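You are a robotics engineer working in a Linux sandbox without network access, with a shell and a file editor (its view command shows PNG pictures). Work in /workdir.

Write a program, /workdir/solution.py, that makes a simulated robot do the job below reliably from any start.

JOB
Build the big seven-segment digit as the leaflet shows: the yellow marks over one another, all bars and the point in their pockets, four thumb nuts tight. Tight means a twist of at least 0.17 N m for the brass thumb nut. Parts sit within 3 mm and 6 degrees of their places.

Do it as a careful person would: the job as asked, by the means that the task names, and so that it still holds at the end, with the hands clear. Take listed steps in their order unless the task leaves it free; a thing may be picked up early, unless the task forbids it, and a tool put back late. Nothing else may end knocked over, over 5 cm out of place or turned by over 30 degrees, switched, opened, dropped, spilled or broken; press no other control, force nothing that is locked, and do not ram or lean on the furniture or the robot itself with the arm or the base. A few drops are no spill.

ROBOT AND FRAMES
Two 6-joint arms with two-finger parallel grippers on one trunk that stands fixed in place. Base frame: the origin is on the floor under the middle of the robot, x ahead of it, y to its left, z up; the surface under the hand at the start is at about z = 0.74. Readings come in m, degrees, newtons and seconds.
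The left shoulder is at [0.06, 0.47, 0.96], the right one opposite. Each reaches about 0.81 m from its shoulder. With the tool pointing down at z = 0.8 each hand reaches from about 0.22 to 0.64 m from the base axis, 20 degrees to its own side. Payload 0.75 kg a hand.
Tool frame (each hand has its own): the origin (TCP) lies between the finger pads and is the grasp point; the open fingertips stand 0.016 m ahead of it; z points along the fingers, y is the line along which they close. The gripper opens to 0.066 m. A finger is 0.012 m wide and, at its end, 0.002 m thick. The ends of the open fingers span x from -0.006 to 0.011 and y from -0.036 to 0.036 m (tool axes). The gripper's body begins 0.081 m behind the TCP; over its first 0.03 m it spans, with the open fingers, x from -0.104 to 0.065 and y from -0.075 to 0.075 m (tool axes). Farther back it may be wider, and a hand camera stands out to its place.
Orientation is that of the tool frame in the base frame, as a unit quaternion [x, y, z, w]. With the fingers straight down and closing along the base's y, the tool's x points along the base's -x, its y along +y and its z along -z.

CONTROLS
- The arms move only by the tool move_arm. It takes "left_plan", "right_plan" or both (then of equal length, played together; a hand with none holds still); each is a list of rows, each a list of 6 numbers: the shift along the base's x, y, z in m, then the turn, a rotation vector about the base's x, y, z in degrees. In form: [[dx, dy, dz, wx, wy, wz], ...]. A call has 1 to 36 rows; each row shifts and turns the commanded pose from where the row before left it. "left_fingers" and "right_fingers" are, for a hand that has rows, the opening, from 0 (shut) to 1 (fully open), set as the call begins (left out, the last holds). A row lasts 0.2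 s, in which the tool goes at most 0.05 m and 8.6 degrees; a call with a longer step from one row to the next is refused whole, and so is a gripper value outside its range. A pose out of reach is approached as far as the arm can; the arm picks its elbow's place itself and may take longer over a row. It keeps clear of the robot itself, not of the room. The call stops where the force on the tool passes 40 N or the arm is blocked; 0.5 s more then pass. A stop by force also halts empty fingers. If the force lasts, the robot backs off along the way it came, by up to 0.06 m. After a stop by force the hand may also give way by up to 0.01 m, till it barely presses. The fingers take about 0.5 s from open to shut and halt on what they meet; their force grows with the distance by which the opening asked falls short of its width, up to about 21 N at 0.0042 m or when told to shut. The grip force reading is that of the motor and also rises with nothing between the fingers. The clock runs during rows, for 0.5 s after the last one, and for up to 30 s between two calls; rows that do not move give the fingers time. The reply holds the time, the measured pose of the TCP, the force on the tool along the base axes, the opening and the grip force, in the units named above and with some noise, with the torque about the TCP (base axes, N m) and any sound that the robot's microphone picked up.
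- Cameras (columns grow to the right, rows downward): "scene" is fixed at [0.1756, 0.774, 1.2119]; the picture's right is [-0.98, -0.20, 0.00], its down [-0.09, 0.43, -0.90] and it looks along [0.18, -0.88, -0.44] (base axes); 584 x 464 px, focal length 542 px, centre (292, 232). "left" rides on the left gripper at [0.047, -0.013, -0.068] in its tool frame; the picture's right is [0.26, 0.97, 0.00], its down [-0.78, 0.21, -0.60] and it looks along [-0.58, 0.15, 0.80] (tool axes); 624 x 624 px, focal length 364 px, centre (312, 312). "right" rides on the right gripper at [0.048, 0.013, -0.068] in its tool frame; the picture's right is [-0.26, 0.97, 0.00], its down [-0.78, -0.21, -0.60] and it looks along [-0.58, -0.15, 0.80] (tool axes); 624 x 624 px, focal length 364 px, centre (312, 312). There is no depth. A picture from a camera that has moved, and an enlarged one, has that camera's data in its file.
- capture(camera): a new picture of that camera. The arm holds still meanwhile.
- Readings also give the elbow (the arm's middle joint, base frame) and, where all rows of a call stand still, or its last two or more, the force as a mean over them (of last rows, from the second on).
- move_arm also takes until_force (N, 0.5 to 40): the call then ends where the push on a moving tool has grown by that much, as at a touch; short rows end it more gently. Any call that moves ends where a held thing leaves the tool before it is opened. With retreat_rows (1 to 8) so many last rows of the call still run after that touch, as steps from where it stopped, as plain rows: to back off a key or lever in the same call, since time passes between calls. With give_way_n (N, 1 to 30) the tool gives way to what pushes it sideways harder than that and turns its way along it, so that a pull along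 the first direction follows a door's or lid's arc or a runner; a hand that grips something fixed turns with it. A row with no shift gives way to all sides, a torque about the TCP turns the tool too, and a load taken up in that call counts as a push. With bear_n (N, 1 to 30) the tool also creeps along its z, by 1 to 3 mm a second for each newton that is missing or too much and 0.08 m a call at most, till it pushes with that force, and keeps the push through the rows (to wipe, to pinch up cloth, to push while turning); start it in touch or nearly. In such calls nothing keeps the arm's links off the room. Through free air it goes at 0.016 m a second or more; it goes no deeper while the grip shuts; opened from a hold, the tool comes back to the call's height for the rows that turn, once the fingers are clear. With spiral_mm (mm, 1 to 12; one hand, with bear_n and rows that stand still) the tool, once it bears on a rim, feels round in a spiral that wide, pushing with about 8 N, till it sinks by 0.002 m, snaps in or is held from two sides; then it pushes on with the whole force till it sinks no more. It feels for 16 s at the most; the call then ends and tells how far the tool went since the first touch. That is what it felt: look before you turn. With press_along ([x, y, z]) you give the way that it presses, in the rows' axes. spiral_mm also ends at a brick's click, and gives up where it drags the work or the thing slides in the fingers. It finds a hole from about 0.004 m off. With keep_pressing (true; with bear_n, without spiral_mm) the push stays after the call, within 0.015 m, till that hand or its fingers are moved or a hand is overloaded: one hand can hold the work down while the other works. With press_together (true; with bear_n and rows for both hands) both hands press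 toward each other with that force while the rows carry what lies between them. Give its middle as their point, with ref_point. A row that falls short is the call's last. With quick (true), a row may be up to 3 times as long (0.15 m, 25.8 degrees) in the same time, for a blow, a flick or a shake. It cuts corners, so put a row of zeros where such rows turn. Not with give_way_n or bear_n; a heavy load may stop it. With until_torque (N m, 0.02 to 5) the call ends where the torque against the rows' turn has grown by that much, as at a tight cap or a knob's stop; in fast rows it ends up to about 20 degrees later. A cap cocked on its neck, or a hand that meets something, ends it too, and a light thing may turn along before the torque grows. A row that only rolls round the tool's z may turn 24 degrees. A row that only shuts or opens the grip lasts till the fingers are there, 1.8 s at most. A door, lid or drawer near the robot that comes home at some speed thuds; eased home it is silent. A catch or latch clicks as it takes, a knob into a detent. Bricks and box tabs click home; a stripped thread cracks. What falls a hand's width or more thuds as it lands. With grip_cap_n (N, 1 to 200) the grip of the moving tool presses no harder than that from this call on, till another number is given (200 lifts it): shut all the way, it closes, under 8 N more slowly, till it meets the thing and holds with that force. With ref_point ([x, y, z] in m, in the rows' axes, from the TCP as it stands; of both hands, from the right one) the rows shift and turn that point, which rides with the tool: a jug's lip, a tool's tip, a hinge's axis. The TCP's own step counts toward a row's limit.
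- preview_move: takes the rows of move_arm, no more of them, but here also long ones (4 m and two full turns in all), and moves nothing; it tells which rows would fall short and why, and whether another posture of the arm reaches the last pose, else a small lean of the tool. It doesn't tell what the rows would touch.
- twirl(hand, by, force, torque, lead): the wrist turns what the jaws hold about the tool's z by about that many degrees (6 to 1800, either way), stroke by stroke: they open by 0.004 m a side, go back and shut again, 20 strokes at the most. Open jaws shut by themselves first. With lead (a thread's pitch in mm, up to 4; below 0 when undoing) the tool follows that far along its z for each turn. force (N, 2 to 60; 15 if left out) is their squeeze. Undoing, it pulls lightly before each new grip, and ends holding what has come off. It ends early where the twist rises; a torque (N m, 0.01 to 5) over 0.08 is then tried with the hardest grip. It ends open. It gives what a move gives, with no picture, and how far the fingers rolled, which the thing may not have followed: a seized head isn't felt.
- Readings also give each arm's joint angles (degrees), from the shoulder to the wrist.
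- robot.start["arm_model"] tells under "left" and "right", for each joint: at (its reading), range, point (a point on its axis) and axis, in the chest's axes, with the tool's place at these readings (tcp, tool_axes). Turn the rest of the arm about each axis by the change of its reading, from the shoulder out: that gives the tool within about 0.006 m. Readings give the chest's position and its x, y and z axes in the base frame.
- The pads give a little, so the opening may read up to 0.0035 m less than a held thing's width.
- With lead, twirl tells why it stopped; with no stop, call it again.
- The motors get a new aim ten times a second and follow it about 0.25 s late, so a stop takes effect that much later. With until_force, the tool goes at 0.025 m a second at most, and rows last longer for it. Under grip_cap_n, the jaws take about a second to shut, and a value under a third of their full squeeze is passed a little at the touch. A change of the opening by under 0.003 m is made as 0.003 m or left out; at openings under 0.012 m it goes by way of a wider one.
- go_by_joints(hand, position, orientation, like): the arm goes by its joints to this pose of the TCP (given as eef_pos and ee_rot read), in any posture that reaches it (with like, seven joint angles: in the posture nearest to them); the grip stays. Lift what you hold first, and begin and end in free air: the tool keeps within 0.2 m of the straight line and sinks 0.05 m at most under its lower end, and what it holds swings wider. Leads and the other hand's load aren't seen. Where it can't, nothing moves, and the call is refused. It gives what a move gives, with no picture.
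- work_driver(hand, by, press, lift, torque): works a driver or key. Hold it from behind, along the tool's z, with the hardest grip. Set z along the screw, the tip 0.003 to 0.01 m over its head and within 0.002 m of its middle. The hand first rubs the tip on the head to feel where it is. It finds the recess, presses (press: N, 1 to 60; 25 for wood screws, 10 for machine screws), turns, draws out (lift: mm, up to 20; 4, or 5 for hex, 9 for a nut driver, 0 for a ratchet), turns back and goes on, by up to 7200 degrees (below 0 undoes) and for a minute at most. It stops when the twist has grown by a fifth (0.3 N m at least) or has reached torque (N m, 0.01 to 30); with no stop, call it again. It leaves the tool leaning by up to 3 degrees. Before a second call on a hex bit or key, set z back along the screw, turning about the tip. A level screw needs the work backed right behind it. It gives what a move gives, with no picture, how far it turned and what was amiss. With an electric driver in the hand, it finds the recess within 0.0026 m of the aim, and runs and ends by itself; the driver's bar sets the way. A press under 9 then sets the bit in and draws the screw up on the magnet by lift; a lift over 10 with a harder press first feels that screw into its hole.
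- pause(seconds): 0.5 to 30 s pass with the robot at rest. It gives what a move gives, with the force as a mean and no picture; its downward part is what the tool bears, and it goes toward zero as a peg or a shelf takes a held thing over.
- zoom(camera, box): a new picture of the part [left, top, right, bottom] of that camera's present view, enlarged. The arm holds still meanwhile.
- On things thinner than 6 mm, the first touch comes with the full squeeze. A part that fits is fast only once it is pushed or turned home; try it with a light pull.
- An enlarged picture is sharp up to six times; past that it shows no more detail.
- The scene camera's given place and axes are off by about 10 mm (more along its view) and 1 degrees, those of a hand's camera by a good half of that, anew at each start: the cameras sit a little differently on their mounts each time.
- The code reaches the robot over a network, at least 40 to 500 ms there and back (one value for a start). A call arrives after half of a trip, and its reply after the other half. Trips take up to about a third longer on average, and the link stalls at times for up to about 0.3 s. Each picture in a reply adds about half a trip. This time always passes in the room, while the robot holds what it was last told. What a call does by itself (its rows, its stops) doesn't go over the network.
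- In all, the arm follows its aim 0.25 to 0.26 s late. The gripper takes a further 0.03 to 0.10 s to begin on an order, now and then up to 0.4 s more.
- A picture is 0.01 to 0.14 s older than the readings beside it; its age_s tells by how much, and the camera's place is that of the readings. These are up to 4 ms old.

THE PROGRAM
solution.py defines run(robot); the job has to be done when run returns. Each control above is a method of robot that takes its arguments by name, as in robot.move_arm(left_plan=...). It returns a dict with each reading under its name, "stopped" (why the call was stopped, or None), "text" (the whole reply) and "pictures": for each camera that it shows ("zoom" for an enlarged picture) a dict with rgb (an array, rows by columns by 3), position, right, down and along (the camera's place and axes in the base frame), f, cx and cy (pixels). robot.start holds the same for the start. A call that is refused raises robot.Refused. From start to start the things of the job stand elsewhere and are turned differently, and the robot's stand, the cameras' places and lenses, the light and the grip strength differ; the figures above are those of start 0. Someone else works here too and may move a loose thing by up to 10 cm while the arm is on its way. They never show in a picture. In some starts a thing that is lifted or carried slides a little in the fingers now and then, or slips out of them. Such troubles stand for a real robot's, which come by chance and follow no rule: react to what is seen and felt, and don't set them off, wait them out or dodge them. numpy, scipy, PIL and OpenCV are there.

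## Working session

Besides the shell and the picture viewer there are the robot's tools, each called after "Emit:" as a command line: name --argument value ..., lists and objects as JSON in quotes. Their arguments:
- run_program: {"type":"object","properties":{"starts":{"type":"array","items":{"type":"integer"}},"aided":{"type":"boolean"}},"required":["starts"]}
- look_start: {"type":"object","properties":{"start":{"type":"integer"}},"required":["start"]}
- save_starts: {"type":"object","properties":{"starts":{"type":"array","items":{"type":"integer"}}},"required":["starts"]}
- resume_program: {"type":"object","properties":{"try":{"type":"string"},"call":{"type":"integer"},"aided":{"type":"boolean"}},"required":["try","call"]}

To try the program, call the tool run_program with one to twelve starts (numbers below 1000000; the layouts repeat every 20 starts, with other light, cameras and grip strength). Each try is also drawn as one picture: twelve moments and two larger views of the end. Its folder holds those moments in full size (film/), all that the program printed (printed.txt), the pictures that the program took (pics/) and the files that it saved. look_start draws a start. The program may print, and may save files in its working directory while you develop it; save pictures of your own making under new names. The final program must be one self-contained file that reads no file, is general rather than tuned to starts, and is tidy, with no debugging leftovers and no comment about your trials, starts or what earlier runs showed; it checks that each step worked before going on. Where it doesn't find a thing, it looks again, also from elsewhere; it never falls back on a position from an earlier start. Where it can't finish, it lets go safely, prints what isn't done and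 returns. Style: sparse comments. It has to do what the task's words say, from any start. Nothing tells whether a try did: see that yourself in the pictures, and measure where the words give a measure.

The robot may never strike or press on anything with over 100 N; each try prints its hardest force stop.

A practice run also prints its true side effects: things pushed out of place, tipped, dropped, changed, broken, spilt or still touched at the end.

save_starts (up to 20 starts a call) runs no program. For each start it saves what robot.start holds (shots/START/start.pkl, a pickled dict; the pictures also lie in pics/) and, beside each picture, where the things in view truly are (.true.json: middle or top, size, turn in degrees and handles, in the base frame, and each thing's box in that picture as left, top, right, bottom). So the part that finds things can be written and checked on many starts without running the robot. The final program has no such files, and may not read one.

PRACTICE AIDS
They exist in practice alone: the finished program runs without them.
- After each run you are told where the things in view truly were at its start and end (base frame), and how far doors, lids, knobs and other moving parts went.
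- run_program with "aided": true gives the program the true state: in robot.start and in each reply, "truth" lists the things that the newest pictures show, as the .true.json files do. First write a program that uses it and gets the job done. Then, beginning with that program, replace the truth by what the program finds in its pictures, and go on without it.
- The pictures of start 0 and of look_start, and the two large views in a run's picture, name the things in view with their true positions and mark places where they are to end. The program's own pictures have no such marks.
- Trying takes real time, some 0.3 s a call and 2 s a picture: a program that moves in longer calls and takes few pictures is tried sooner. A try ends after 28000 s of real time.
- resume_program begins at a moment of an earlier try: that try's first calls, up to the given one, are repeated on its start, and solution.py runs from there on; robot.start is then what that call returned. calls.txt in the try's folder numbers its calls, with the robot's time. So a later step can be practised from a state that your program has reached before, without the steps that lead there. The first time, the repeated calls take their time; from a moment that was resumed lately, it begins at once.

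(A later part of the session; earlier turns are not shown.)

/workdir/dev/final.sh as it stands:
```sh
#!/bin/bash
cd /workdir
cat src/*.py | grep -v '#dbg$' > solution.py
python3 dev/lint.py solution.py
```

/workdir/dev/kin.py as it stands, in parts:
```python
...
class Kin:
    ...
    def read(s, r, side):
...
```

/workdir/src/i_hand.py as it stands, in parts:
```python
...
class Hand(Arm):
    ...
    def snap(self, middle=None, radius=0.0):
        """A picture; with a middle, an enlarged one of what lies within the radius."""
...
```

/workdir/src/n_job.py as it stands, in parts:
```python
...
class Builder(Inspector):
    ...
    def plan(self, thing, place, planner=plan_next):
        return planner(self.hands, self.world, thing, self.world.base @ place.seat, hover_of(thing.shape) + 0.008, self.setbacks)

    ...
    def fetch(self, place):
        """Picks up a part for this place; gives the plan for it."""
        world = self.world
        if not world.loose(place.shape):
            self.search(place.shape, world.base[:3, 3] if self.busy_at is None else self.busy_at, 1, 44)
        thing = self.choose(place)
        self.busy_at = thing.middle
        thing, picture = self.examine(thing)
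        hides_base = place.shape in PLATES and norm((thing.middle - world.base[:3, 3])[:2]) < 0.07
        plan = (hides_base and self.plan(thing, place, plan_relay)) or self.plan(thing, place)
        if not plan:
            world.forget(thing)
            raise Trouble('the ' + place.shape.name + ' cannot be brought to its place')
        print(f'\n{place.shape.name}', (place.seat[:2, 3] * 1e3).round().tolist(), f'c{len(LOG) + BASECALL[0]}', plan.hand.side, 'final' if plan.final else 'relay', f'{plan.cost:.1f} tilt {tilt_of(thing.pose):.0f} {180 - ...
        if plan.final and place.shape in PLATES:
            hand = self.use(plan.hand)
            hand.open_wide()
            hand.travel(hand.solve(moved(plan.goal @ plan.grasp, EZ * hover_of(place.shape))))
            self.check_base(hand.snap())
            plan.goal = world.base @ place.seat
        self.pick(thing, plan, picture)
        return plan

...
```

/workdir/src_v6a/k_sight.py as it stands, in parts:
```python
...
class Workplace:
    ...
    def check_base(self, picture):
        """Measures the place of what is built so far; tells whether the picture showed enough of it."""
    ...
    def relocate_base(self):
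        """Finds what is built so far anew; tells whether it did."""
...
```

Emit:
run_program --starts '[720,726,728,730,731,733,735,737,738]' --aided true

```text
start 720: the program ran to its end; ended at 753 s after 351 calls; force stops 0; side effects: none; picture: runs/041_start720/film.png
truly, at the start (base frame, m): green lamp board middle [0.385, 0.075, 0.765], turned -90.0 degrees; black reflector middle [0.385, -0.235, 0.759], turned -90.0 degrees; red decimal point middle [0.452, -0.435, 0.76], turned 37.0 degrees; red segment bar middle [0.295, -0.345, 0.76], turned -90.0 degrees; red segment bar middle [0.295, -0.42, 0.76], turned -90.0 degrees; red segment bar middle [0.347, -0.345, 0.76], turned -90.0 degrees; red segment bar middle [0.347, -0.42, 0.76], turned -90.0 degrees; red segment bar middle [0.399, -0.345, 0.76], turned -90.0 degrees; red segment bar middle [0.399, -0.42, 0.76], turned -90.0 degrees; red segment bar middle [0.451, -0.345, 0.76], turned -90.0 degrees; white spacer middle [0.385, 0.21, 0.759], turned -107.0 degrees; white spacer middle [0.445, 0.201, 0.759], turned 56.0 degrees; white spacer middle [0.338, 0.251, 0.759], turned -104.0 degrees; white spacer middle [0.269, 0.297, 0.759], turned -108.0 degrees; brass thumb nut middle [0.293, 0.231, 0.756], turned 104.0 degrees; brass thumb nut middle [0.31, 0.321, 0.747], turned -73.0 degrees
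truly, at the end (base frame, m): green lamp board middle [0.385, -0.08, 0.789], turned -90.0 degrees; black reflector middle [0.385, -0.08, 0.793], turned -90.0 degrees; red decimal point middle [0.452, -0.435, 0.76], turned 37.0 degrees; red segment bar middle [0.295, -0.345, 0.76], turned -90.0 degrees; red segment bar middle [0.295, -0.42, 0.76], turned -90.0 degrees; red segment bar middle [0.347, -0.345, 0.76], turned -90.0 degrees; red segment bar middle [0.347, -0.42, 0.76], turned -90.0 degrees; red segment bar middle [0.399, -0.345, 0.76], turned -90.0 degrees; red segment bar middle [0.399, -0.42, 0.76], turned -90.0 degrees; red segment bar middle [0.451, -0.345, 0.76], turned -90.0 degrees; white spacer middle [0.478, -0.128, 0.771], turned -162.0 degrees; white spacer middle [0.477, -0.032, 0.771], turned -36.0 degrees; white spacer middle [0.293, -0.033, 0.771], turned -123.0 degrees; white spacer middle [0.294, -0.129, 0.771], turned -20.0 degrees; brass thumb nut middle [0.293, 0.231, 0.756], turned 104.0 degrees; brass thumb nut middle [0.31, 0.321, 0.747], turned -73.0 degrees
TROUBLE FORCED fell on its seat c297 
TROUBLE FORCED fell on its seat c340 
LEFT [] 352 calls mode 1

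start 726: the program ran to its end; ended at 1260 s after 832 calls; force stops 0; side effects: none; picture: runs/041_start726/film.png
truly, at the start (base frame, m): green lamp board middle [0.485, 0.125, 0.765], turned -90.0 degrees; black reflector middle [0.485, -0.185, 0.759], turned -90.0 degrees; red decimal point middle [0.57, -0.296, 0.76], turned -34.0 degrees; red segment bar middle [0.395, -0.295, 0.76], turned -90.0 degrees; red segment bar middle [0.395, -0.37, 0.76], turned -90.0 degrees; red segment bar middle [0.447, -0.295, 0.76], turned -90.0 degrees; red segment bar middle [0.455, -0.363, 0.76], turned -81.0 degrees; red segment bar middle [0.499, -0.295, 0.76], turned -90.0 degrees; red segment bar middle [0.575, -0.389, 0.76], turned -126.0 degrees; red segment bar middle [0.549, -0.341, 0.76], turned 174.0 degrees; white spacer middle [0.513, 0.337, 0.759], turned -18.0 degrees; white spacer middle [0.529, 0.209, 0.759], turned 9.0 degrees; white spacer middle [0.536, 0.26, 0.759], turned 46.0 degrees; white spacer middle [0.561, 0.227, 0.759], turned -22.0 degrees; brass thumb nut middle [0.423, 0.298, 0.756], turned -14.0 degrees; brass thumb nut middle [0.436, 0.374, 0.747], turned -2.0 degrees
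truly, at the end (base frame, m): green lamp board middle [0.485, -0.03, 0.789], turned -90.0 degrees; black reflector middle [0.485, -0.03, 0.793], turned -90.0 degrees; red decimal point middle [0.57, -0.296, 0.76], turned -34.0 degrees; red segment bar middle [0.395, -0.295, 0.76], turned -90.0 degrees; red segment bar middle [0.395, -0.37, 0.76], turned -90.0 degrees; red segment bar middle [0.447, -0.295, 0.76], turned -90.0 degrees; red segment bar middle [0.455, -0.363, 0.76], turned -81.0 degrees; red segment bar middle [0.499, -0.295, 0.76], turned -90.0 degrees; red segment bar middle [0.575, -0.389, 0.76], turned -126.0 degrees; red segment bar middle [0.549, -0.341, 0.76], turned 174.0 degrees; white spacer middle [0.394, -0.079, 0.771], turned -134.0 degrees; brass thumb nut middle [0.423, 0.298, 0.756], turned -14.0 degrees; brass thumb nut middle [0.436, 0.374, 0.747], turned -2.0 degrees; brass thumb nut middle [0.466, 0.318, 0.756], turned -179.0 degrees; brass thumb nut middle [0.572, 0.318, 0.756], turned -147.0 degrees
TROUBLE FORCED left on the studs c302 
TROUBLE the lamp board does not go down c580 
TROUBLE FORCED left on the studs c762 
LEFT [] 833 calls mode 2

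start 728: the program ran to its end; ended at 672 s after 346 calls; force stops 0; side effects: none; picture: runs/041_start728/film.png
truly, at the start (base frame, m): green lamp board middle [0.385, 0.125, 0.765], turned -90.0 degrees; black reflector middle [0.385, -0.185, 0.759], turned -90.0 degrees; red decimal point middle [0.469, -0.359, 0.76], turned 144.0 degrees; red segment bar middle [0.286, -0.301, 0.76], turned -146.0 degrees; red segment bar middle [0.295, -0.37, 0.76], turned -90.0 degrees; red segment bar middle [0.347, -0.295, 0.76], turned -90.0 degrees; red segment bar middle [0.347, -0.37, 0.76], turned -90.0 degrees; red segment bar middle [0.385, -0.314, 0.76], turned -71.0 degrees; red segment bar middle [0.408, -0.38, 0.76], turned 17.0 degrees; red segment bar middle [0.451, -0.295, 0.76], turned -90.0 degrees; white spacer middle [0.421, 0.229, 0.759], turned 106.0 degrees; white spacer middle [0.288, 0.209, 0.759], turned -179.0 degrees; white spacer middle [0.329, 0.248, 0.759], turned -91.0 degrees; white spacer middle [0.462, 0.342, 0.759], turned -82.0 degrees; brass thumb nut middle [0.415, 0.374, 0.747], turned -113.0 degrees; brass thumb nut middle [0.369, 0.267, 0.756], turned 39.0 degrees
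truly, at the end (base frame, m): green lamp board middle [0.385, -0.03, 0.789], turned -90.0 degrees; black reflector middle [0.385, -0.03, 0.793], turned -90.0 degrees; red decimal point middle [0.469, -0.359, 0.76], turned 144.0 degrees; red segment bar middle [0.286, -0.301, 0.76], turned -146.0 degrees; red segment bar middle [0.295, -0.37, 0.76], turned -90.0 degrees; red segment bar middle [0.347, -0.295, 0.76], turned -90.0 degrees; red segment bar middle [0.347, -0.37, 0.76], turned -90.0 degrees; red segment bar middle [0.385, -0.314, 0.76], turned -71.0 degrees; red segment bar middle [0.408, -0.38, 0.76], turned 17.0 degrees; red segment bar middle [0.451, -0.295, 0.76], turned -90.0 degrees; white spacer middle [0.294, -0.079, 0.771], turned -77.0 degrees; brass thumb nut middle [0.415, 0.374, 0.747], turned -113.0 degrees; brass thumb nut middle [0.369, 0.267, 0.756], turned 39.0 degrees; brass thumb nut middle [0.337, 0.363, 0.752], turned -6.0 degrees; brass thumb nut middle [0.477, 0.254, 0.756], turned 144.0 degrees
TROUBLE the spacer has moved c157 
TROUBLE FORCED fell on its seat c288 
TROUBLE FORCED fell on its seat c335 
LEFT [] 347 calls mode 1

start 730: the program ran to its end; ended at 900 s after 480 calls; force stops 0; side effects: none; picture: runs/041_start730/film.png
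truly, at the start (base frame, m): green lamp board middle [0.51, 0.083, 0.765], turned -84.0 degrees; black reflector middle [0.535, -0.235, 0.759], turned -90.0 degrees; red decimal point middle [0.634, -0.411, 0.76], turned 12.0 degrees; red segment bar middle [0.445, -0.345, 0.76], turned -90.0 degrees; red segment bar middle [0.445, -0.42, 0.76], turned -90.0 degrees; red segment bar middle [0.497, -0.345, 0.76], turned -90.0 degrees; red segment bar middle [0.497, -0.42, 0.76], turned -90.0 degrees; red segment bar middle [0.549, -0.345, 0.76], turned -90.0 degrees; red segment bar middle [0.549, -0.42, 0.76], turned -90.0 degrees; red segment bar middle [0.628, -0.358, 0.76], turned 18.0 degrees; white spacer middle [0.528, 0.264, 0.759], turned 93.0 degrees; white spacer middle [0.518, 0.215, 0.759], turned -173.0 degrees; white spacer middle [0.598, 0.208, 0.759], turned -32.0 degrees; white spacer middle [0.42, 0.188, 0.759], turned 147.0 degrees; brass thumb nut middle [0.43, 0.298, 0.756], turned -16.0 degrees; brass thumb nut middle [0.594, 0.308, 0.751], turned -4.0 degrees
truly, at the end (base frame, m): green lamp board middle [0.535, -0.081, 0.789], turned -90.0 degrees; black reflector middle [0.535, -0.08, 0.793], turned -90.0 degrees; red decimal point middle [0.634, -0.411, 0.76], turned 12.0 degrees; red segment bar middle [0.445, -0.345, 0.76], turned -90.0 degrees; red segment bar middle [0.445, -0.42, 0.76], turned -90.0 degrees; red segment bar middle [0.497, -0.345, 0.76], turned -90.0 degrees; red segment bar middle [0.497, -0.42, 0.76], turned -90.0 degrees; red segment bar middle [0.549, -0.345, 0.76], turned -90.0 degrees; red segment bar middle [0.549, -0.42, 0.76], turned -90.0 degrees; red segment bar middle [0.628, -0.358, 0.76], turned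 18.0 degrees; white spacer middle [0.442, -0.128, 0.771], turned 17.0 degrees; white spacer middle [0.626, -0.032, 0.771], turned -61.0 degrees; white spacer middle [0.443, -0.032, 0.771], turned -153.0 degrees; brass thumb nut middle [0.43, 0.298, 0.756], turned -16.0 degrees; brass thumb nut middle [0.594, 0.308, 0.751], turned -5.0 degrees; brass thumb nut middle [0.541, 0.31, 0.749], turned 24.0 degrees
TROUBLE FORCED fell on its seat c422 
TROUBLE FORCED fell on its seat c469 
LEFT [] 481 calls mode 1

start 731: the program ran to its end; ended at 862 s after 453 calls; force stops 0; side effects: none; picture: runs/041_start731/film.png
truly, at the start (base frame, m): green lamp board middle [0.435, 0.175, 0.765], turned -90.0 degrees; black reflector middle [0.435, -0.135, 0.759], turned -90.0 degrees; red decimal point middle [0.485, -0.241, 0.76], turned 119.0 degrees; red segment bar middle [0.345, -0.245, 0.76], turned -90.0 degrees; red segment bar middle [0.345, -0.32, 0.76], turned -90.0 degrees; red segment bar middle [0.397, -0.245, 0.76], turned -90.0 degrees; red segment bar middle [0.39, -0.335, 0.76], turned 1.0 degrees; red segment bar middle [0.449, -0.245, 0.76], turned -90.0 degrees; red segment bar middle [0.449, -0.32, 0.76], turned -90.0 degrees; red segment bar middle [0.534, -0.254, 0.76], turned -145.0 degrees; white spacer middle [0.498, 0.396, 0.759], turned 91.0 degrees; white spacer middle [0.459, 0.415, 0.75], turned 26.0 degrees; white spacer middle [0.393, 0.409, 0.75], turned -162.0 degrees; white spacer middle [0.519, 0.282, 0.759], turned 90.0 degrees; brass thumb nut middle [0.342, 0.408, 0.751], turned -59.0 degrees; brass thumb nut middle [0.4, 0.291, 0.756], turned -7.0 degrees
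truly, at the end (base frame, m): green lamp board middle [0.435, 0.02, 0.789], turned -90.0 degrees; black reflector middle [0.435, 0.019, 0.793], turned -90.0 degrees; red decimal point middle [0.485, -0.241, 0.76], turned 119.0 degrees; red segment bar middle [0.345, -0.245, 0.76], turned -90.0 degrees; red segment bar middle [0.345, -0.32, 0.76], turned -90.0 degrees; red segment bar middle [0.397, -0.245, 0.76], turned -90.0 degrees; red segment bar middle [0.39, -0.335, 0.76], turned 1.0 degrees; red segment bar middle [0.449, -0.245, 0.76], turned -90.0 degrees; red segment bar middle [0.449, -0.32, 0.76], turned -90.0 degrees; red segment bar middle [0.534, -0.254, 0.76], turned -145.0 degrees; white spacer middle [0.343, -0.028, 0.771], turned -4.0 degrees; brass thumb nut middle [0.342, 0.408, 0.751], turned -60.0 degrees; brass thumb nut middle [0.4, 0.291, 0.756], turned -7.0 degrees; brass thumb nut middle [0.342, 0.314, 0.756], turned 36.0 degrees; brass thumb nut middle [0.519, 0.35, 0.756], turned 90.0 degrees
TROUBLE FORCED left on the studs c266 
TROUBLE FORCED left on the studs c372 
LEFT [] 454 calls mode 2

start 733: the program ran to its end; ended at 715 s after 366 calls; force stops 0; side effects: none; picture: runs/041_start733/film.png
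truly, at the start (base frame, m): green lamp board middle [0.385, 0.175, 0.765], turned -90.0 degrees; black reflector middle [0.385, -0.135, 0.759], turned -90.0 degrees; red decimal point middle [0.451, -0.32, 0.76], turned 90.0 degrees; red segment bar middle [0.295, -0.245, 0.76], turned -90.0 degrees; red segment bar middle [0.292, -0.332, 0.76], turned 153.0 degrees; red segment bar middle [0.347, -0.245, 0.76], turned -90.0 degrees; red segment bar middle [0.347, -0.32, 0.76], turned -90.0 degrees; red segment bar middle [0.399, -0.245, 0.76], turned -90.0 degrees; red segment bar middle [0.414, -0.338, 0.76], turned -79.0 degrees; red segment bar middle [0.451, -0.245, 0.76], turned -90.0 degrees; white spacer middle [0.418, 0.425, 0.75], turned 13.0 degrees; white spacer middle [0.374, 0.365, 0.759], turned 43.0 degrees; white spacer middle [0.34, 0.26, 0.759], turned -98.0 degrees; white spacer middle [0.479, 0.301, 0.759], turned 113.0 degrees; brass thumb nut middle [0.305, 0.305, 0.756], turned -18.0 degrees; brass thumb nut middle [0.352, 0.416, 0.747], turned -84.0 degrees
truly, at the end (base frame, m): green lamp board middle [0.385, 0.021, 0.789], turned -90.0 degrees; black reflector middle [0.385, 0.02, 0.793], turned -90.0 degrees; red decimal point middle [0.451, -0.32, 0.76], turned 90.0 degrees; red segment bar middle [0.295, -0.245, 0.76], turned -90.0 degrees; red segment bar middle [0.292, -0.332, 0.76], turned 153.0 degrees; red segment bar middle [0.347, -0.245, 0.76], turned -90.0 degrees; red segment bar middle [0.347, -0.32, 0.76], turned -90.0 degrees; red segment bar middle [0.399, -0.245, 0.76], turned -90.0 degrees; red segment bar middle [0.414, -0.338, 0.76], turned -79.0 degrees; red segment bar middle [0.451, -0.245, 0.76], turned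 -90.0 degrees; white spacer middle [0.293, -0.028, 0.771], turned 146.0 degrees; white spacer middle [0.477, -0.027, 0.771], turned 35.0 degrees; brass thumb nut middle [0.305, 0.305, 0.756], turned -19.0 degrees; brass thumb nut middle [0.352, 0.416, 0.747], turned -84.0 degrees; brass thumb nut middle [0.413, 0.35, 0.756], turned 90.0 degrees; brass thumb nut middle [0.469, 0.35, 0.756], turned 90.0 degrees
TROUBLE the spacer is not where it was c101 
TROUBLE FORCED fell on its seat c306 
TROUBLE FORCED fell on its seat c353 
LEFT [] 367 calls mode 1

start 735: the program ran to its end; ended at 1243 s after 758 calls; force stops 0; side effects: none; picture: runs/041_start735/film.png
truly, at the start (base frame, m): green lamp board middle [0.485, 0.075, 0.765], turned -90.0 degrees; black reflector middle [0.453, -0.225, 0.759], turned 85.0 degrees; red decimal point middle [0.57, -0.421, 0.76], turned -55.0 degrees; red segment bar middle [0.395, -0.345, 0.76], turned -90.0 degrees; red segment bar middle [0.395, -0.42, 0.76], turned -90.0 degrees; red segment bar middle [0.447, -0.345, 0.76], turned -90.0 degrees; red segment bar middle [0.447, -0.42, 0.76], turned -90.0 degrees; red segment bar middle [0.48, -0.346, 0.76], turned -78.0 degrees; red segment bar middle [0.499, -0.42, 0.76], turned -90.0 degrees; red segment bar middle [0.551, -0.345, 0.76], turned -90.0 degrees; white spacer middle [0.542, 0.31, 0.75], turned 2.0 degrees; white spacer middle [0.42, 0.16, 0.759], turned 118.0 degrees; white spacer middle [0.492, 0.321, 0.75], turned 52.0 degrees; white spacer middle [0.583, 0.162, 0.759], turned 20.0 degrees; brass thumb nut middle [0.39, 0.265, 0.756], turned -127.0 degrees; brass thumb nut middle [0.468, 0.224, 0.756], turned -68.0 degrees
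truly, at the end (base frame, m): green lamp board middle [0.485, -0.079, 0.789], turned -90.0 degrees; black reflector middle [0.484, -0.08, 0.793], turned -90.0 degrees; red decimal point middle [0.57, -0.421, 0.76], turned -55.0 degrees; red segment bar middle [0.395, -0.345, 0.76], turned -90.0 degrees; red segment bar middle [0.395, -0.42, 0.76], turned -90.0 degrees; red segment bar middle [0.447, -0.345, 0.76], turned -90.0 degrees; red segment bar middle [0.447, -0.42, 0.76], turned -90.0 degrees; red segment bar middle [0.48, -0.346, 0.76], turned -78.0 degrees; red segment bar middle [0.499, -0.42, 0.76], turned -90.0 degrees; red segment bar middle [0.551, -0.345, 0.76], turned -90.0 degrees; white spacer middle [0.393, -0.128, 0.771], turned 48.0 degrees; white spacer middle [0.577, -0.033, 0.771], turned -24.0 degrees; brass thumb nut middle [0.39, 0.265, 0.756], turned -127.0 degrees; brass thumb nut middle [0.468, 0.224, 0.756], turned -68.0 degrees; brass thumb nut middle [0.52, 0.178, 0.756], turned -91.0 degrees; brass thumb nut middle [0.56, 0.251, 0.756], turned -35.0 degrees
TROUBLE the left arm stopped (stopped in row 5 (left hand): the held thing left the tool; the comm c430 
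TROUBLE FORCED left on the studs c499 
TROUBLE the lamp board does not go down c546 
TROUBLE FORCED left on the studs c650 
TROUBLE the reflector has moved c704 
LEFT [] 759 calls mode 2

start 737: the program ran to its end; ended at 803 s after 485 calls; force stops 0; side effects: none; picture: runs/041_start737/film.png
truly, at the start (base frame, m): green lamp board middle [0.448, 0.13, 0.765], turned 92.0 degrees; black reflector middle [0.485, -0.185, 0.759], turned -90.0 degrees; red decimal point middle [0.578, -0.374, 0.76], turned -155.0 degrees; red segment bar middle [0.395, -0.295, 0.76], turned -90.0 degrees; red segment bar middle [0.395, -0.37, 0.76], turned -90.0 degrees; red segment bar middle [0.447, -0.295, 0.76], turned -90.0 degrees; red segment bar middle [0.447, -0.37, 0.76], turned -90.0 degrees; red segment bar middle [0.573, -0.285, 0.76], turned -90.0 degrees; red segment bar middle [0.499, -0.37, 0.76], turned -90.0 degrees; red segment bar middle [0.533, -0.296, 0.76], turned -75.0 degrees; white spacer middle [0.389, 0.224, 0.759], turned -98.0 degrees; white spacer middle [0.443, 0.218, 0.759], turned 127.0 degrees; white spacer middle [0.531, 0.259, 0.759], turned 63.0 degrees; white spacer middle [0.569, 0.232, 0.759], turned 90.0 degrees; brass thumb nut middle [0.388, 0.265, 0.756], turned 39.0 degrees; brass thumb nut middle [0.467, 0.328, 0.756], turned -159.0 degrees
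truly, at the end (base frame, m): green lamp board middle [0.484, -0.031, 0.789], turned -90.0 degrees; black reflector middle [0.484, -0.031, 0.793], turned -90.0 degrees; red decimal point middle [0.578, -0.374, 0.76], turned -154.0 degrees; red segment bar middle [0.395, -0.295, 0.76], turned -90.0 degrees; red segment bar middle [0.395, -0.37, 0.76], turned -90.0 degrees; red segment bar middle [0.447, -0.295, 0.76], turned -90.0 degrees; red segment bar middle [0.447, -0.37, 0.76], turned -90.0 degrees; red segment bar middle [0.573, -0.285, 0.76], turned -90.0 degrees; red segment bar middle [0.499, -0.37, 0.76], turned -90.0 degrees; red segment bar middle [0.533, -0.296, 0.76], turned -75.0 degrees; white spacer middle [0.392, -0.079, 0.771], turned 125.0 degrees; brass thumb nut middle [0.388, 0.265, 0.756], turned 39.0 degrees; brass thumb nut middle [0.467, 0.328, 0.756], turned -159.0 degrees; brass thumb nut middle [0.451, 0.259, 0.756], turned -150.0 degrees; brass thumb nut middle [0.569, 0.334, 0.756], turned -167.0 degrees
LEFT [] 486 calls mode 0

start 738: the program ran to its end; ended at 613 s after 350 calls; force stops 0; side effects: none; picture: runs/041_start738/film.png
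truly, at the start (base frame, m): green lamp board middle [0.435, 0.175, 0.765], turned -90.0 degrees; black reflector middle [0.435, -0.135, 0.759], turned -90.0 degrees; red decimal point middle [0.534, -0.285, 0.76], turned 119.0 degrees; red segment bar middle [0.342, -0.287, 0.76], turned 6.0 degrees; red segment bar middle [0.341, -0.345, 0.76], turned 151.0 degrees; red segment bar middle [0.397, -0.245, 0.76], turned -90.0 degrees; red segment bar middle [0.397, -0.32, 0.76], turned -90.0 degrees; red segment bar middle [0.449, -0.245, 0.76], turned -90.0 degrees; red segment bar middle [0.449, -0.32, 0.76], turned -90.0 degrees; red segment bar middle [0.501, -0.245, 0.76], turned -90.0 degrees; white spacer middle [0.441, 0.41, 0.75], turned 88.0 degrees; white spacer middle [0.491, 0.42, 0.75], turned 30.0 degrees; white spacer middle [0.341, 0.365, 0.759], turned 8.0 degrees; white spacer middle [0.519, 0.282, 0.759], turned 90.0 degrees; brass thumb nut middle [0.418, 0.274, 0.756], turned -122.0 degrees; brass thumb nut middle [0.394, 0.421, 0.747], turned 124.0 degrees
truly, at the end (base frame, m): green lamp board middle [0.436, 0.02, 0.789], turned -90.0 degrees; black reflector middle [0.436, 0.02, 0.793], turned -90.0 degrees; red decimal point middle [0.534, -0.285, 0.76], turned 119.0 degrees; red segment bar middle [0.342, -0.287, 0.76], turned 6.0 degrees; red segment bar middle [0.341, -0.345, 0.76], turned 151.0 degrees; red segment bar middle [0.397, -0.245, 0.76], turned -90.0 degrees; red segment bar middle [0.397, -0.32, 0.76], turned -90.0 degrees; red segment bar middle [0.449, -0.245, 0.76], turned -90.0 degrees; red segment bar middle [0.449, -0.32, 0.76], turned -90.0 degrees; red segment bar middle [0.501, -0.245, 0.76], turned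 -90.0 degrees; white spacer middle [0.343, -0.027, 0.771], turned -29.0 degrees; brass thumb nut middle [0.418, 0.274, 0.756], turned -122.0 degrees; brass thumb nut middle [0.394, 0.421, 0.747], turned 124.0 degrees; brass thumb nut middle [0.37, 0.31, 0.756], turned 93.0 degrees; brass thumb nut middle [0.519, 0.35, 0.756], turned 90.0 degrees
TROUBLE FORCED fell on its seat c295 
TROUBLE FORCED fell on its seat c337 
LEFT [] 351 calls mode 1
```

```bash
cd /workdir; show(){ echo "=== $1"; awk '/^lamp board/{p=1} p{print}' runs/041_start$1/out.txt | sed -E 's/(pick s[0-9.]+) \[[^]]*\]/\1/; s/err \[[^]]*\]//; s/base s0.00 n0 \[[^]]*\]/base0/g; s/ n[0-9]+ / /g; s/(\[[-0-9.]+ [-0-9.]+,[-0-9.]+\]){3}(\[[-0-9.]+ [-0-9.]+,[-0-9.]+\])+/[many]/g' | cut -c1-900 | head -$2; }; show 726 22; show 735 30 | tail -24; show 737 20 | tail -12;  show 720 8
```

```text
=== 726
lamp board [0.0, 0.0] c279 left final 1.3 tilt 0 23,23 base s0.90 [0.0 -0.2 -0.2 -0.0 0.2 0.1] pick s0.97  w13.3/30
  grip s0.92 [0.0 0.1 -0.1 0.4 -0.1 0.0]   grip s0.91 [-0.0 0.0 -0.0 0.0 0.0 -0.0] 
TROUBLE FORCED left on the studs c302 
trace [-3.4 10.2 35.5 0.2 0.1 -1.9] sits s0.23 [1.1 2.5 0.7 10.3 -0.1 -1.9] 
lamp board [0.0, 0.0] c316 left relay 6.5 tilt 0 23,23 pick s0.91  w13.3/30
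  grip s0.92 [0.2 -0.0 -0.8 -0.8 0.3 -0.0]   grip s0.91 [-0.0 -0.0 0.0 0.1 -0.0 0.0] in [1.0 -0.0 -0.5 -0.3 -0.1 0.2]  grip s0.93 [-0.1 0.0 0.1 0.0 -0.1 0.0] off [1.0 0.0 -0.5 -0.1 -0.1 0.3] 
lamp board [0.0, 0.0] c348 left final 2.8 tilt 0 30,30 base s0.55 [0.1 3.3 -2.3 0.4 -0.0 -2.1] pick s0.96  w13.3/30
  grip s0.90 [-0.6 -0.1 0.1 -0.2 -0.1 0.3]   grip s0.91 [0.0 -0.0 0.0 0.0 -0.0 -0.0] base0 [many]
  again  grip s0.90 [-0.1 0.0 -0.4 -0.1 0.5 0.1] base0 [many]
  again  grip s0.91 [-0.3 -0.1 0.1 0.5 -0.4 0.4] base0 [many]
  again
TROUBLE the lamp board does not go down c580 
  grip s0.90 [0.0 -0.0 0.2 0.2 1.2 0.2] in [0.6 -0.2 -0.0 -0.1 0.1 0.2]  grip s0.92 [-0.1 -0.0 0.1 0.0 -0.1 -0.0] off [0.7 -0.1 -0.0 0.0 0.1 0.2] base s0.81 [-0.0 -0.0 -0.0 0.1 0.0 -0.0] 
lamp board [0.0, 0.0] c602 left final 2.9 tilt 0 30,30 base s0.86 [-0.5 0.1 -0.2 -0.0 0.0 -0.0] pick s0.95  w13.3/30
  grip s0.92 [0.2 0.1 0.0 0.3 0.1 -0.1]   grip s0.91 [-0.0 -0.0 0.0 -0.0 0.0 -0.0] base0 |  grip s0.92 [-0.0 -0.0 -0.1 0.1 -0.3 0.1] [-1.0 -0.6,1.3]|  grip s0.94 [-0.2 -0.1 -0.4 0.5 -1.2 0.1] ^  grip s0.93 [0.0 0.0 0.2 -0.3 -0.1 0.0] |  grip s0.94 [0.5 -0.3 -0.8 1.3 0.6 0.7] ^  grip s0.93 [-0.1 0.1 0.4 -0.6 -0.2 -0.2] [-0.9 -0.7,1.0]|  grip s0.94 [-0.2 -0.1 -0.5 0.6 -1.2 0.0] ^  grip s0.93 [-0.1 0.1 0.2 -0.3 -0.2 -0.2] 
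  again  grip s0.91 [0.0 0.1 0.2 -0.4 -0.0 0.0] base0 |  grip s0.93 [-0.0 -0.0 0.0 -0.0 0.0 -0.0] |  grip s0.95 [0.2 -0.2 -0.7 1.1 -0.1 0.3] ~~in [-0.3 0.4 -1.1 -0.2 0.4 0.2]  grip s0.95 [0.0 0.2 -0.4 -0.6 0.7 -0.3] off [-0.1 0.2 -1.4 0.5 -0.3 0.3] sits s0.97 [0.4 0.0 0.1 -0.0 0.0 -0.4] 
reflector [0.0, 0.0] c741 right final 1.6 tilt 0 15,15 base s0.97 [0.4 -0.3 0.4 -0.0 0.0 -0.3] pick s0.99  w21.4/30
  grip s0.97 [-0.1 0.2 -0.2 -0.5 0.0 0.4]   grip s0.97 [0.0 0.0 0.0 0.0 -0.0 -0.0] 
TROUBLE FORCED left on the studs c762 
trace [-4.9 11.3 33.3 0.2 0.0 -2.3] sits s0.20 [-1.9 -0.6 1.2 4.0 3.6 0.0] 
reflector [0.0, 0.0] c773 right relay 6.2 tilt 0 15,15 pick s0.96  w21.4/30
  grip s0.97 [-0.0 0.2 0.0 0.4 0.2 -0.4]   grip s0.96 [-0.0 -0.0 -0.0 -0.1 -0.0 0.0] in [0.0 -0.3 0.0 0.1 -0.0 -0.3]  grip s0.94 [0.0 -0.0 -0.0 -0.0 0.0 0.0] off [0.0 -0.3 0.0 0.0 0.0 -0.3] 
lamp board [0.0, 0.0] c475 right final 2.2 tilt 0 23,23 base s0.91 [-0.6 0.2 0.5 0.0 0.1 0.1] pick s0.95  w13.5/27
  grip s0.92 [2.1 -0.2 0.1 0.1 0.1 0.0]   grip s0.93 [0.1 -0.0 -0.1 -0.1 -0.2 -0.1] 
TROUBLE FORCED left on the studs c499 
trace [-3.5 10.1 35.4 0.1 -0.2 -2.1] sits s0.27 [0.2 1.5 1.1 10.6 -0.1 -2.2] 
lamp board [0.0, 0.0] c510 right relay 7.2 tilt 0 23,23 pick s0.94  w13.5/27
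  grip s0.95 [0.0 -0.1 -0.5 -0.3 -0.2 -0.1]   grip s0.93 [0.0 -0.0 -0.0 -0.0 -0.0 -0.1] in [-2.1 -2.4 -2.5 -0.3 0.3 0.1]  grip s0.91 [-0.3 -0.0 -0.0 0.2 -1.9 -0.0] off [-2.1 -2.2 -2.4 1.6 0.2 0.0] 
  again  grip s0.93 [0.1 0.0 -0.1 -0.1 -0.0 -0.1] in [-1.8 -2.5 -2.3 -0.3 0.1 0.1]  grip s0.93 [-0.3 -0.0 -0.0 0.0 -1.9 -0.0] off [-1.8 -2.3 -2.2 1.6 0.2 0.0] 
  again
TROUBLE the lamp board does not go down c546 

lamp board [0.0, 0.0] c567 right relay 8.9 tilt 0 30,30 pick s0.95  w13.5/27
  grip s0.94 [-0.1 -0.2 0.0 0.0 -0.3 0.3]   grip s0.92 [0.0 0.0 0.1 0.1 0.1 -0.1] in [0.5 0.4 -1.1 0.1 -0.3 0.1]  grip s0.96 [0.1 0.0 -0.0 -0.0 -0.0 -0.1] off [0.5 0.4 -1.2 0.1 -0.2 0.1] 
lamp board [0.0, 0.0] c592 right final 3.4 tilt 0 30,30 base s0.86 [-4.9 6.2 0.0 0.1 -0.0 -2.1] pick s0.99  w13.5/27
  grip s0.91 [1.1 -0.1 0.4 0.2 0.2 -0.6]   grip s0.91 [-0.0 -0.0 0.0 0.0 0.1 -0.0] base0 |  grip s0.92 [-0.0 0.0 -0.0 -0.0 -0.1 0.0] [-0.6 -0.6,-0.9]|  grip s0.93 [-0.0 0.0 -0.2 -0.2 -0.2 -0.0] in [0.4 -0.5 -1.0 0.3 -0.6 -0.1]  grip s0.94 [0.0 0.0 -0.1 -0.1 0.0 -0.0] off [0.4 -0.5 -1.1 0.2 -0.5 -0.1] sits s0.99 [-0.1 0.7 -0.1 0.1 -0.0 -0.1] 
reflector [0.0, 0.0] c629 right final 0.3 tilt 0 7,8 base s0.94 [-0.2 0.1 -0.1 -0.1 -0.0 0.0] pick s0.99  w21.7/27
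  grip s0.98 [-0.9 0.0 -0.6 0.1 0.1 -0.4]   grip s0.97 [0.0 -0.0 0.0 0.1 0.0 -0.0] 
TROUBLE FORCED left on the studs c650 
trace [-3.8 11.4 33.2 0.1 -0.0 -2.3] sits s0.23 [-1.3 -0.1 -0.6 5.8 3.5 -0.2] 
reflector [0.0, 0.0] c661 right relay 3.7 tilt 0 8,8 pick s0.99  w21.7/27
  grip s0.98 [-0.8 0.0 -0.5 -0.2 -0.1 -0.4]   grip s0.96 [1.0 -0.0 5.5 0.0 0.3 -0.2] in [0.3 -0.4 0.2 0.4 -0.1 0.2]  grip s0.98 [-0.1 0.0 0.0 -0.1 -0.5 -0.0] off [0.3 -0.5 0.2 -0.1 -0.2 0.1] 
reflector [0.0, 0.0] c700 right final 1.3 tilt 0 8,8 base s0.96 [-4.8 6.5 0.0 0.1 0.1 -2.0] pick s0.21 
TROUBLE the reflector has moved c704 
base s0.89 [0.0 -0.1 0.3 0.0 0.1 -0.0] sits s0.27 [0.7 0.1 -6.6 0.0 -1.4 0.3] 
reflector [0.0, 0.0] c713 right final 2.0 tilt 0 8,8 base s0.95 [-0.4 -0.2 -0.0 0.0 -0.1 0.1] pick s0.98  w21.7/27
=== 737
lamp board [0.0, 0.0] c289 left relay 3.8 tilt 0 0,0 pick s0.98  w13.3/32
  grip s0.97 [-0.2 -0.5 -0.3 0.2 -0.0 0.2]   grip s0.97 [0.0 -0.0 0.0 0.0 0.0 -0.0] in [1.0 -0.2 -0.6 -0.0 0.1 0.0]  grip s0.98 [0.0 -0.0 0.0 0.1 0.0 -0.0] off [1.1 -0.2 -0.6 -0.1 0.0 0.0] 
lamp board [0.0, 0.0] c319 left final 1.3 tilt 0 22,23 base s0.91 [0.2 -0.2 -0.1 0.0 0.1 0.0] pick s0.99  w13.2/33
  grip s0.93 [1.1 -0.3 -0.5 0.5 0.1 0.2]   grip s0.90 [-0.0 0.0 -0.1 0.1 0.1 -0.1] base0 |  grip s0.91 [0.0 -0.1 -0.1 0.1 0.2 -0.0]  FORCED swing^  grip s0.90 [-0.2 0.2 0.4 -0.8 -0.5 -0.3] |  grip s0.92 [-0.0 0.0 -0.0 0.1 0.1 -0.0] [0.1 -1.0,0.9]|  grip s0.94 [-0.1 -0.1 -0.5 0.6 -0.3 0.0]  FORCED again
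  again  grip s0.88 [-0.5 0.6 2.2 -2.6 -4.3 -0.1] base0 [-0.5 -0.3,0.9][-0.8 0.6,-0.2]|  grip s0.91 [-0.1 -0.2 -0.2 0.4 0.2 -0.3] |  grip s0.94 [-0.0 -0.1 -0.1 0.3 0.0 -0.0] in [0.0 -0.3 -1.2 -0.5 -0.0 -0.0]  grip s0.94 [0.0 -0.0 -0.2 0.2 0.2 -0.0] off [0.0 -0.3 -1.4 -0.3 0.2 -0.1] sits s0.97 [-0.3 0.4 0.1 0.0 -0.0 0.1] 
reflector [0.0, 0.0] c409 right final 1.1 tilt 0 15,15 base s0.96 [-0.5 0.4 -0.3 0.0 -0.1 0.3] pick s0.98  w21.5/33
  grip s0.98 [1.3 -0.3 0.2 -0.0 0.2 -0.4]   grip s0.96 [-0.0 0.0 0.0 0.0 0.0 -0.0] base0 |  grip s0.97 [0.0 -0.0 -0.0 0.0 0.1 0.0] |  grip s0.99 [0.1 -0.0 -0.1 0.4 0.5 0.2]  FORCED swing^  grip s0.98 [0.0 0.0 0.0 -0.1 -0.0 0.1] |  grip s0.99 [0.0 -0.0 0.0 0.0 -0.0 0.0]  FORCED again
  again  grip s0.97 [-0.1 -0.1 0.2 1.5 -4.6 -0.0] base0 |  grip s0.99 [0.0 0.0 0.0 -0.2 0.1 -0.0] |  grip s0.99 [0.0 0.0 0.0 -0.1 0.0 0.1] in [1.6 0.5 -0.2 -0.1 -0.2 0.2]  grip s0.99 [0.0 0.0 -0.0 -0.2 0.0 0.0] off [1.6 0.5 -0.3 -0.1 -0.1 0.3] sits s0.98 [-1.2 -1.0 0.2 0.2 -0.0 -0.2] 
LEFT [] 486 calls mode 0
=== 720
lamp board [0.0, 0.0] c260 right final 0.7 tilt 0 15,15 base s0.85 [-0.7 0.9 -0.5 0.1 0.1 0.0] pick s0.98  w13.3/22
  grip s0.91 [0.1 0.2 -0.7 -0.3 0.0 0.3]   grip s0.92 [0.0 -0.0 0.0 0.1 -0.0 -0.1] base0 |  grip s0.91 [0.0 -0.0 0.0 0.0 -0.0 -0.0] |  grip s0.92 [0.0 -0.0 0.0 0.1 0.0 -0.0] in [-0.4 0.0 0.2 0.1 -0.3 0.1]  grip s0.93 [0.1 0.1 -0.3 -0.4 -0.3 -0.3] off [-0.5 0.0 -0.1 0.4 0.2 0.0] 
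TROUBLE FORCED fell on its seat c297 
trace [-5.6 6.6 0.3 -0.1 -0.0 -2.1] sits s0.85 [0.0 0.1 0.5 -0.1 0.0 -0.0] 
reflector [0.0, 0.0] c309 right final 1.1 tilt 0 8,8 base s0.91 [0.1 -0.2 0.3 -0.1 -0.1 -0.0] pick s0.98  w21.5/23
  grip s0.98 [0.3 0.3 -0.1 0.2 -0.1 0.1]   grip s0.98 [0.0 -0.0 0.0 -0.0 0.0 -0.0] base0 |  grip s0.98 [-0.0 -0.0 -0.0 0.0 0.0 -0.0] |  grip s0.97 [0.1 -0.0 -0.1 0.2 1.0 -0.1] in [-0.1 1.1 -1.1 1.0 -0.0 -0.1]  grip s0.98 [0.0 -0.0 -0.0 -0.0 -0.0 -0.0] off [-0.2 1.1 -1.1 0.9 -0.1 -0.1] 
TROUBLE FORCED fell on its seat c340 
trace [-4.4 5.4 -0.2 -0.2 0.0 -1.9] sits s0.91 [-0.0 0.1 0.1 -0.2 -0.1 -0.0] 
```

```bash
cd /workdir && python3 - <<'E'
def sub(p,a,b):
    t=open(p).read(); assert t.count(a)==1,(p,a,t.count(a)); open(p,'w').write(t.replace(a,b))
sub('src/n_job.py','''            self.check_base(hand.snap())
            plan.goal''','''            if not self.check_base(hand.snap()):
                self.relocate_base()
            plan.goal''')
E
grep -A3 -B2 "cannot reach" runs/040_start607/out.txt | cut -c1-260; dev/final.sh; cd dev; for s in 3 4; do (timeout 500 python3 smoke.py 032_start210 $s 0.01 2>&1 | grep -v "^strokes\|^firm" | cut -c1-110 | awk '/TROUBLE/{n++; next} {print} END{print n" troubles"}') & done; wait; grep -c Traceback /tmp/smoke.txt
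```

```text
   1575 e-45 c0 [-0.6 1.9 -0.1 0.6 0.1 0.2] tw 0.16 as 0.9 w23.6 [-1.6 0.8 0.4 0.1 0.7 -0.0] [-8.2  5.1  1.3] [1.2  1.18] 
   1680 e-45 c0 nut s0.79 [ 0.7 -1.1 -0.4] z56.5 [1.5 1.5 -1.3 0.8 0.2 0.3] 
TROUBLE the left arm cannot reach that far c689 
base s0.78 n248 [0.0 0.2 -0.4 -0.1 -0.0 -0.0] base s0.97 n93 [-0.2 0.0 1.1 0.2 0.0 -0.0] sits s0.97 n91 [-0.0 -0.1 -2.9 0.6 -0.6 0.7] 
strokes left -30.0 90 38 c704 [435.7 -32. ] -1.6
base s0.87 n81 [-0.2 0.3 -0.4 -0.0 -0.1 0.1] nut s0.90 [-0.1 -0.4  0.3] z56.6 
undefined []
unused []
unused attrs []
lines 2106 long []
prints 3 dbg []
blank runs [] []
LEFT [] 1434 10635
6 troubles
LEFT [] 1506 11446
11 troubles
0
```

```bash
cd /workdir && dev/final.sh >/dev/null && cp solution.py solution_v6.py && rm -rf src_v6 && cp -r src src_v6 && grep -c "dbg\|truth" solution.py
```

```text
0
```

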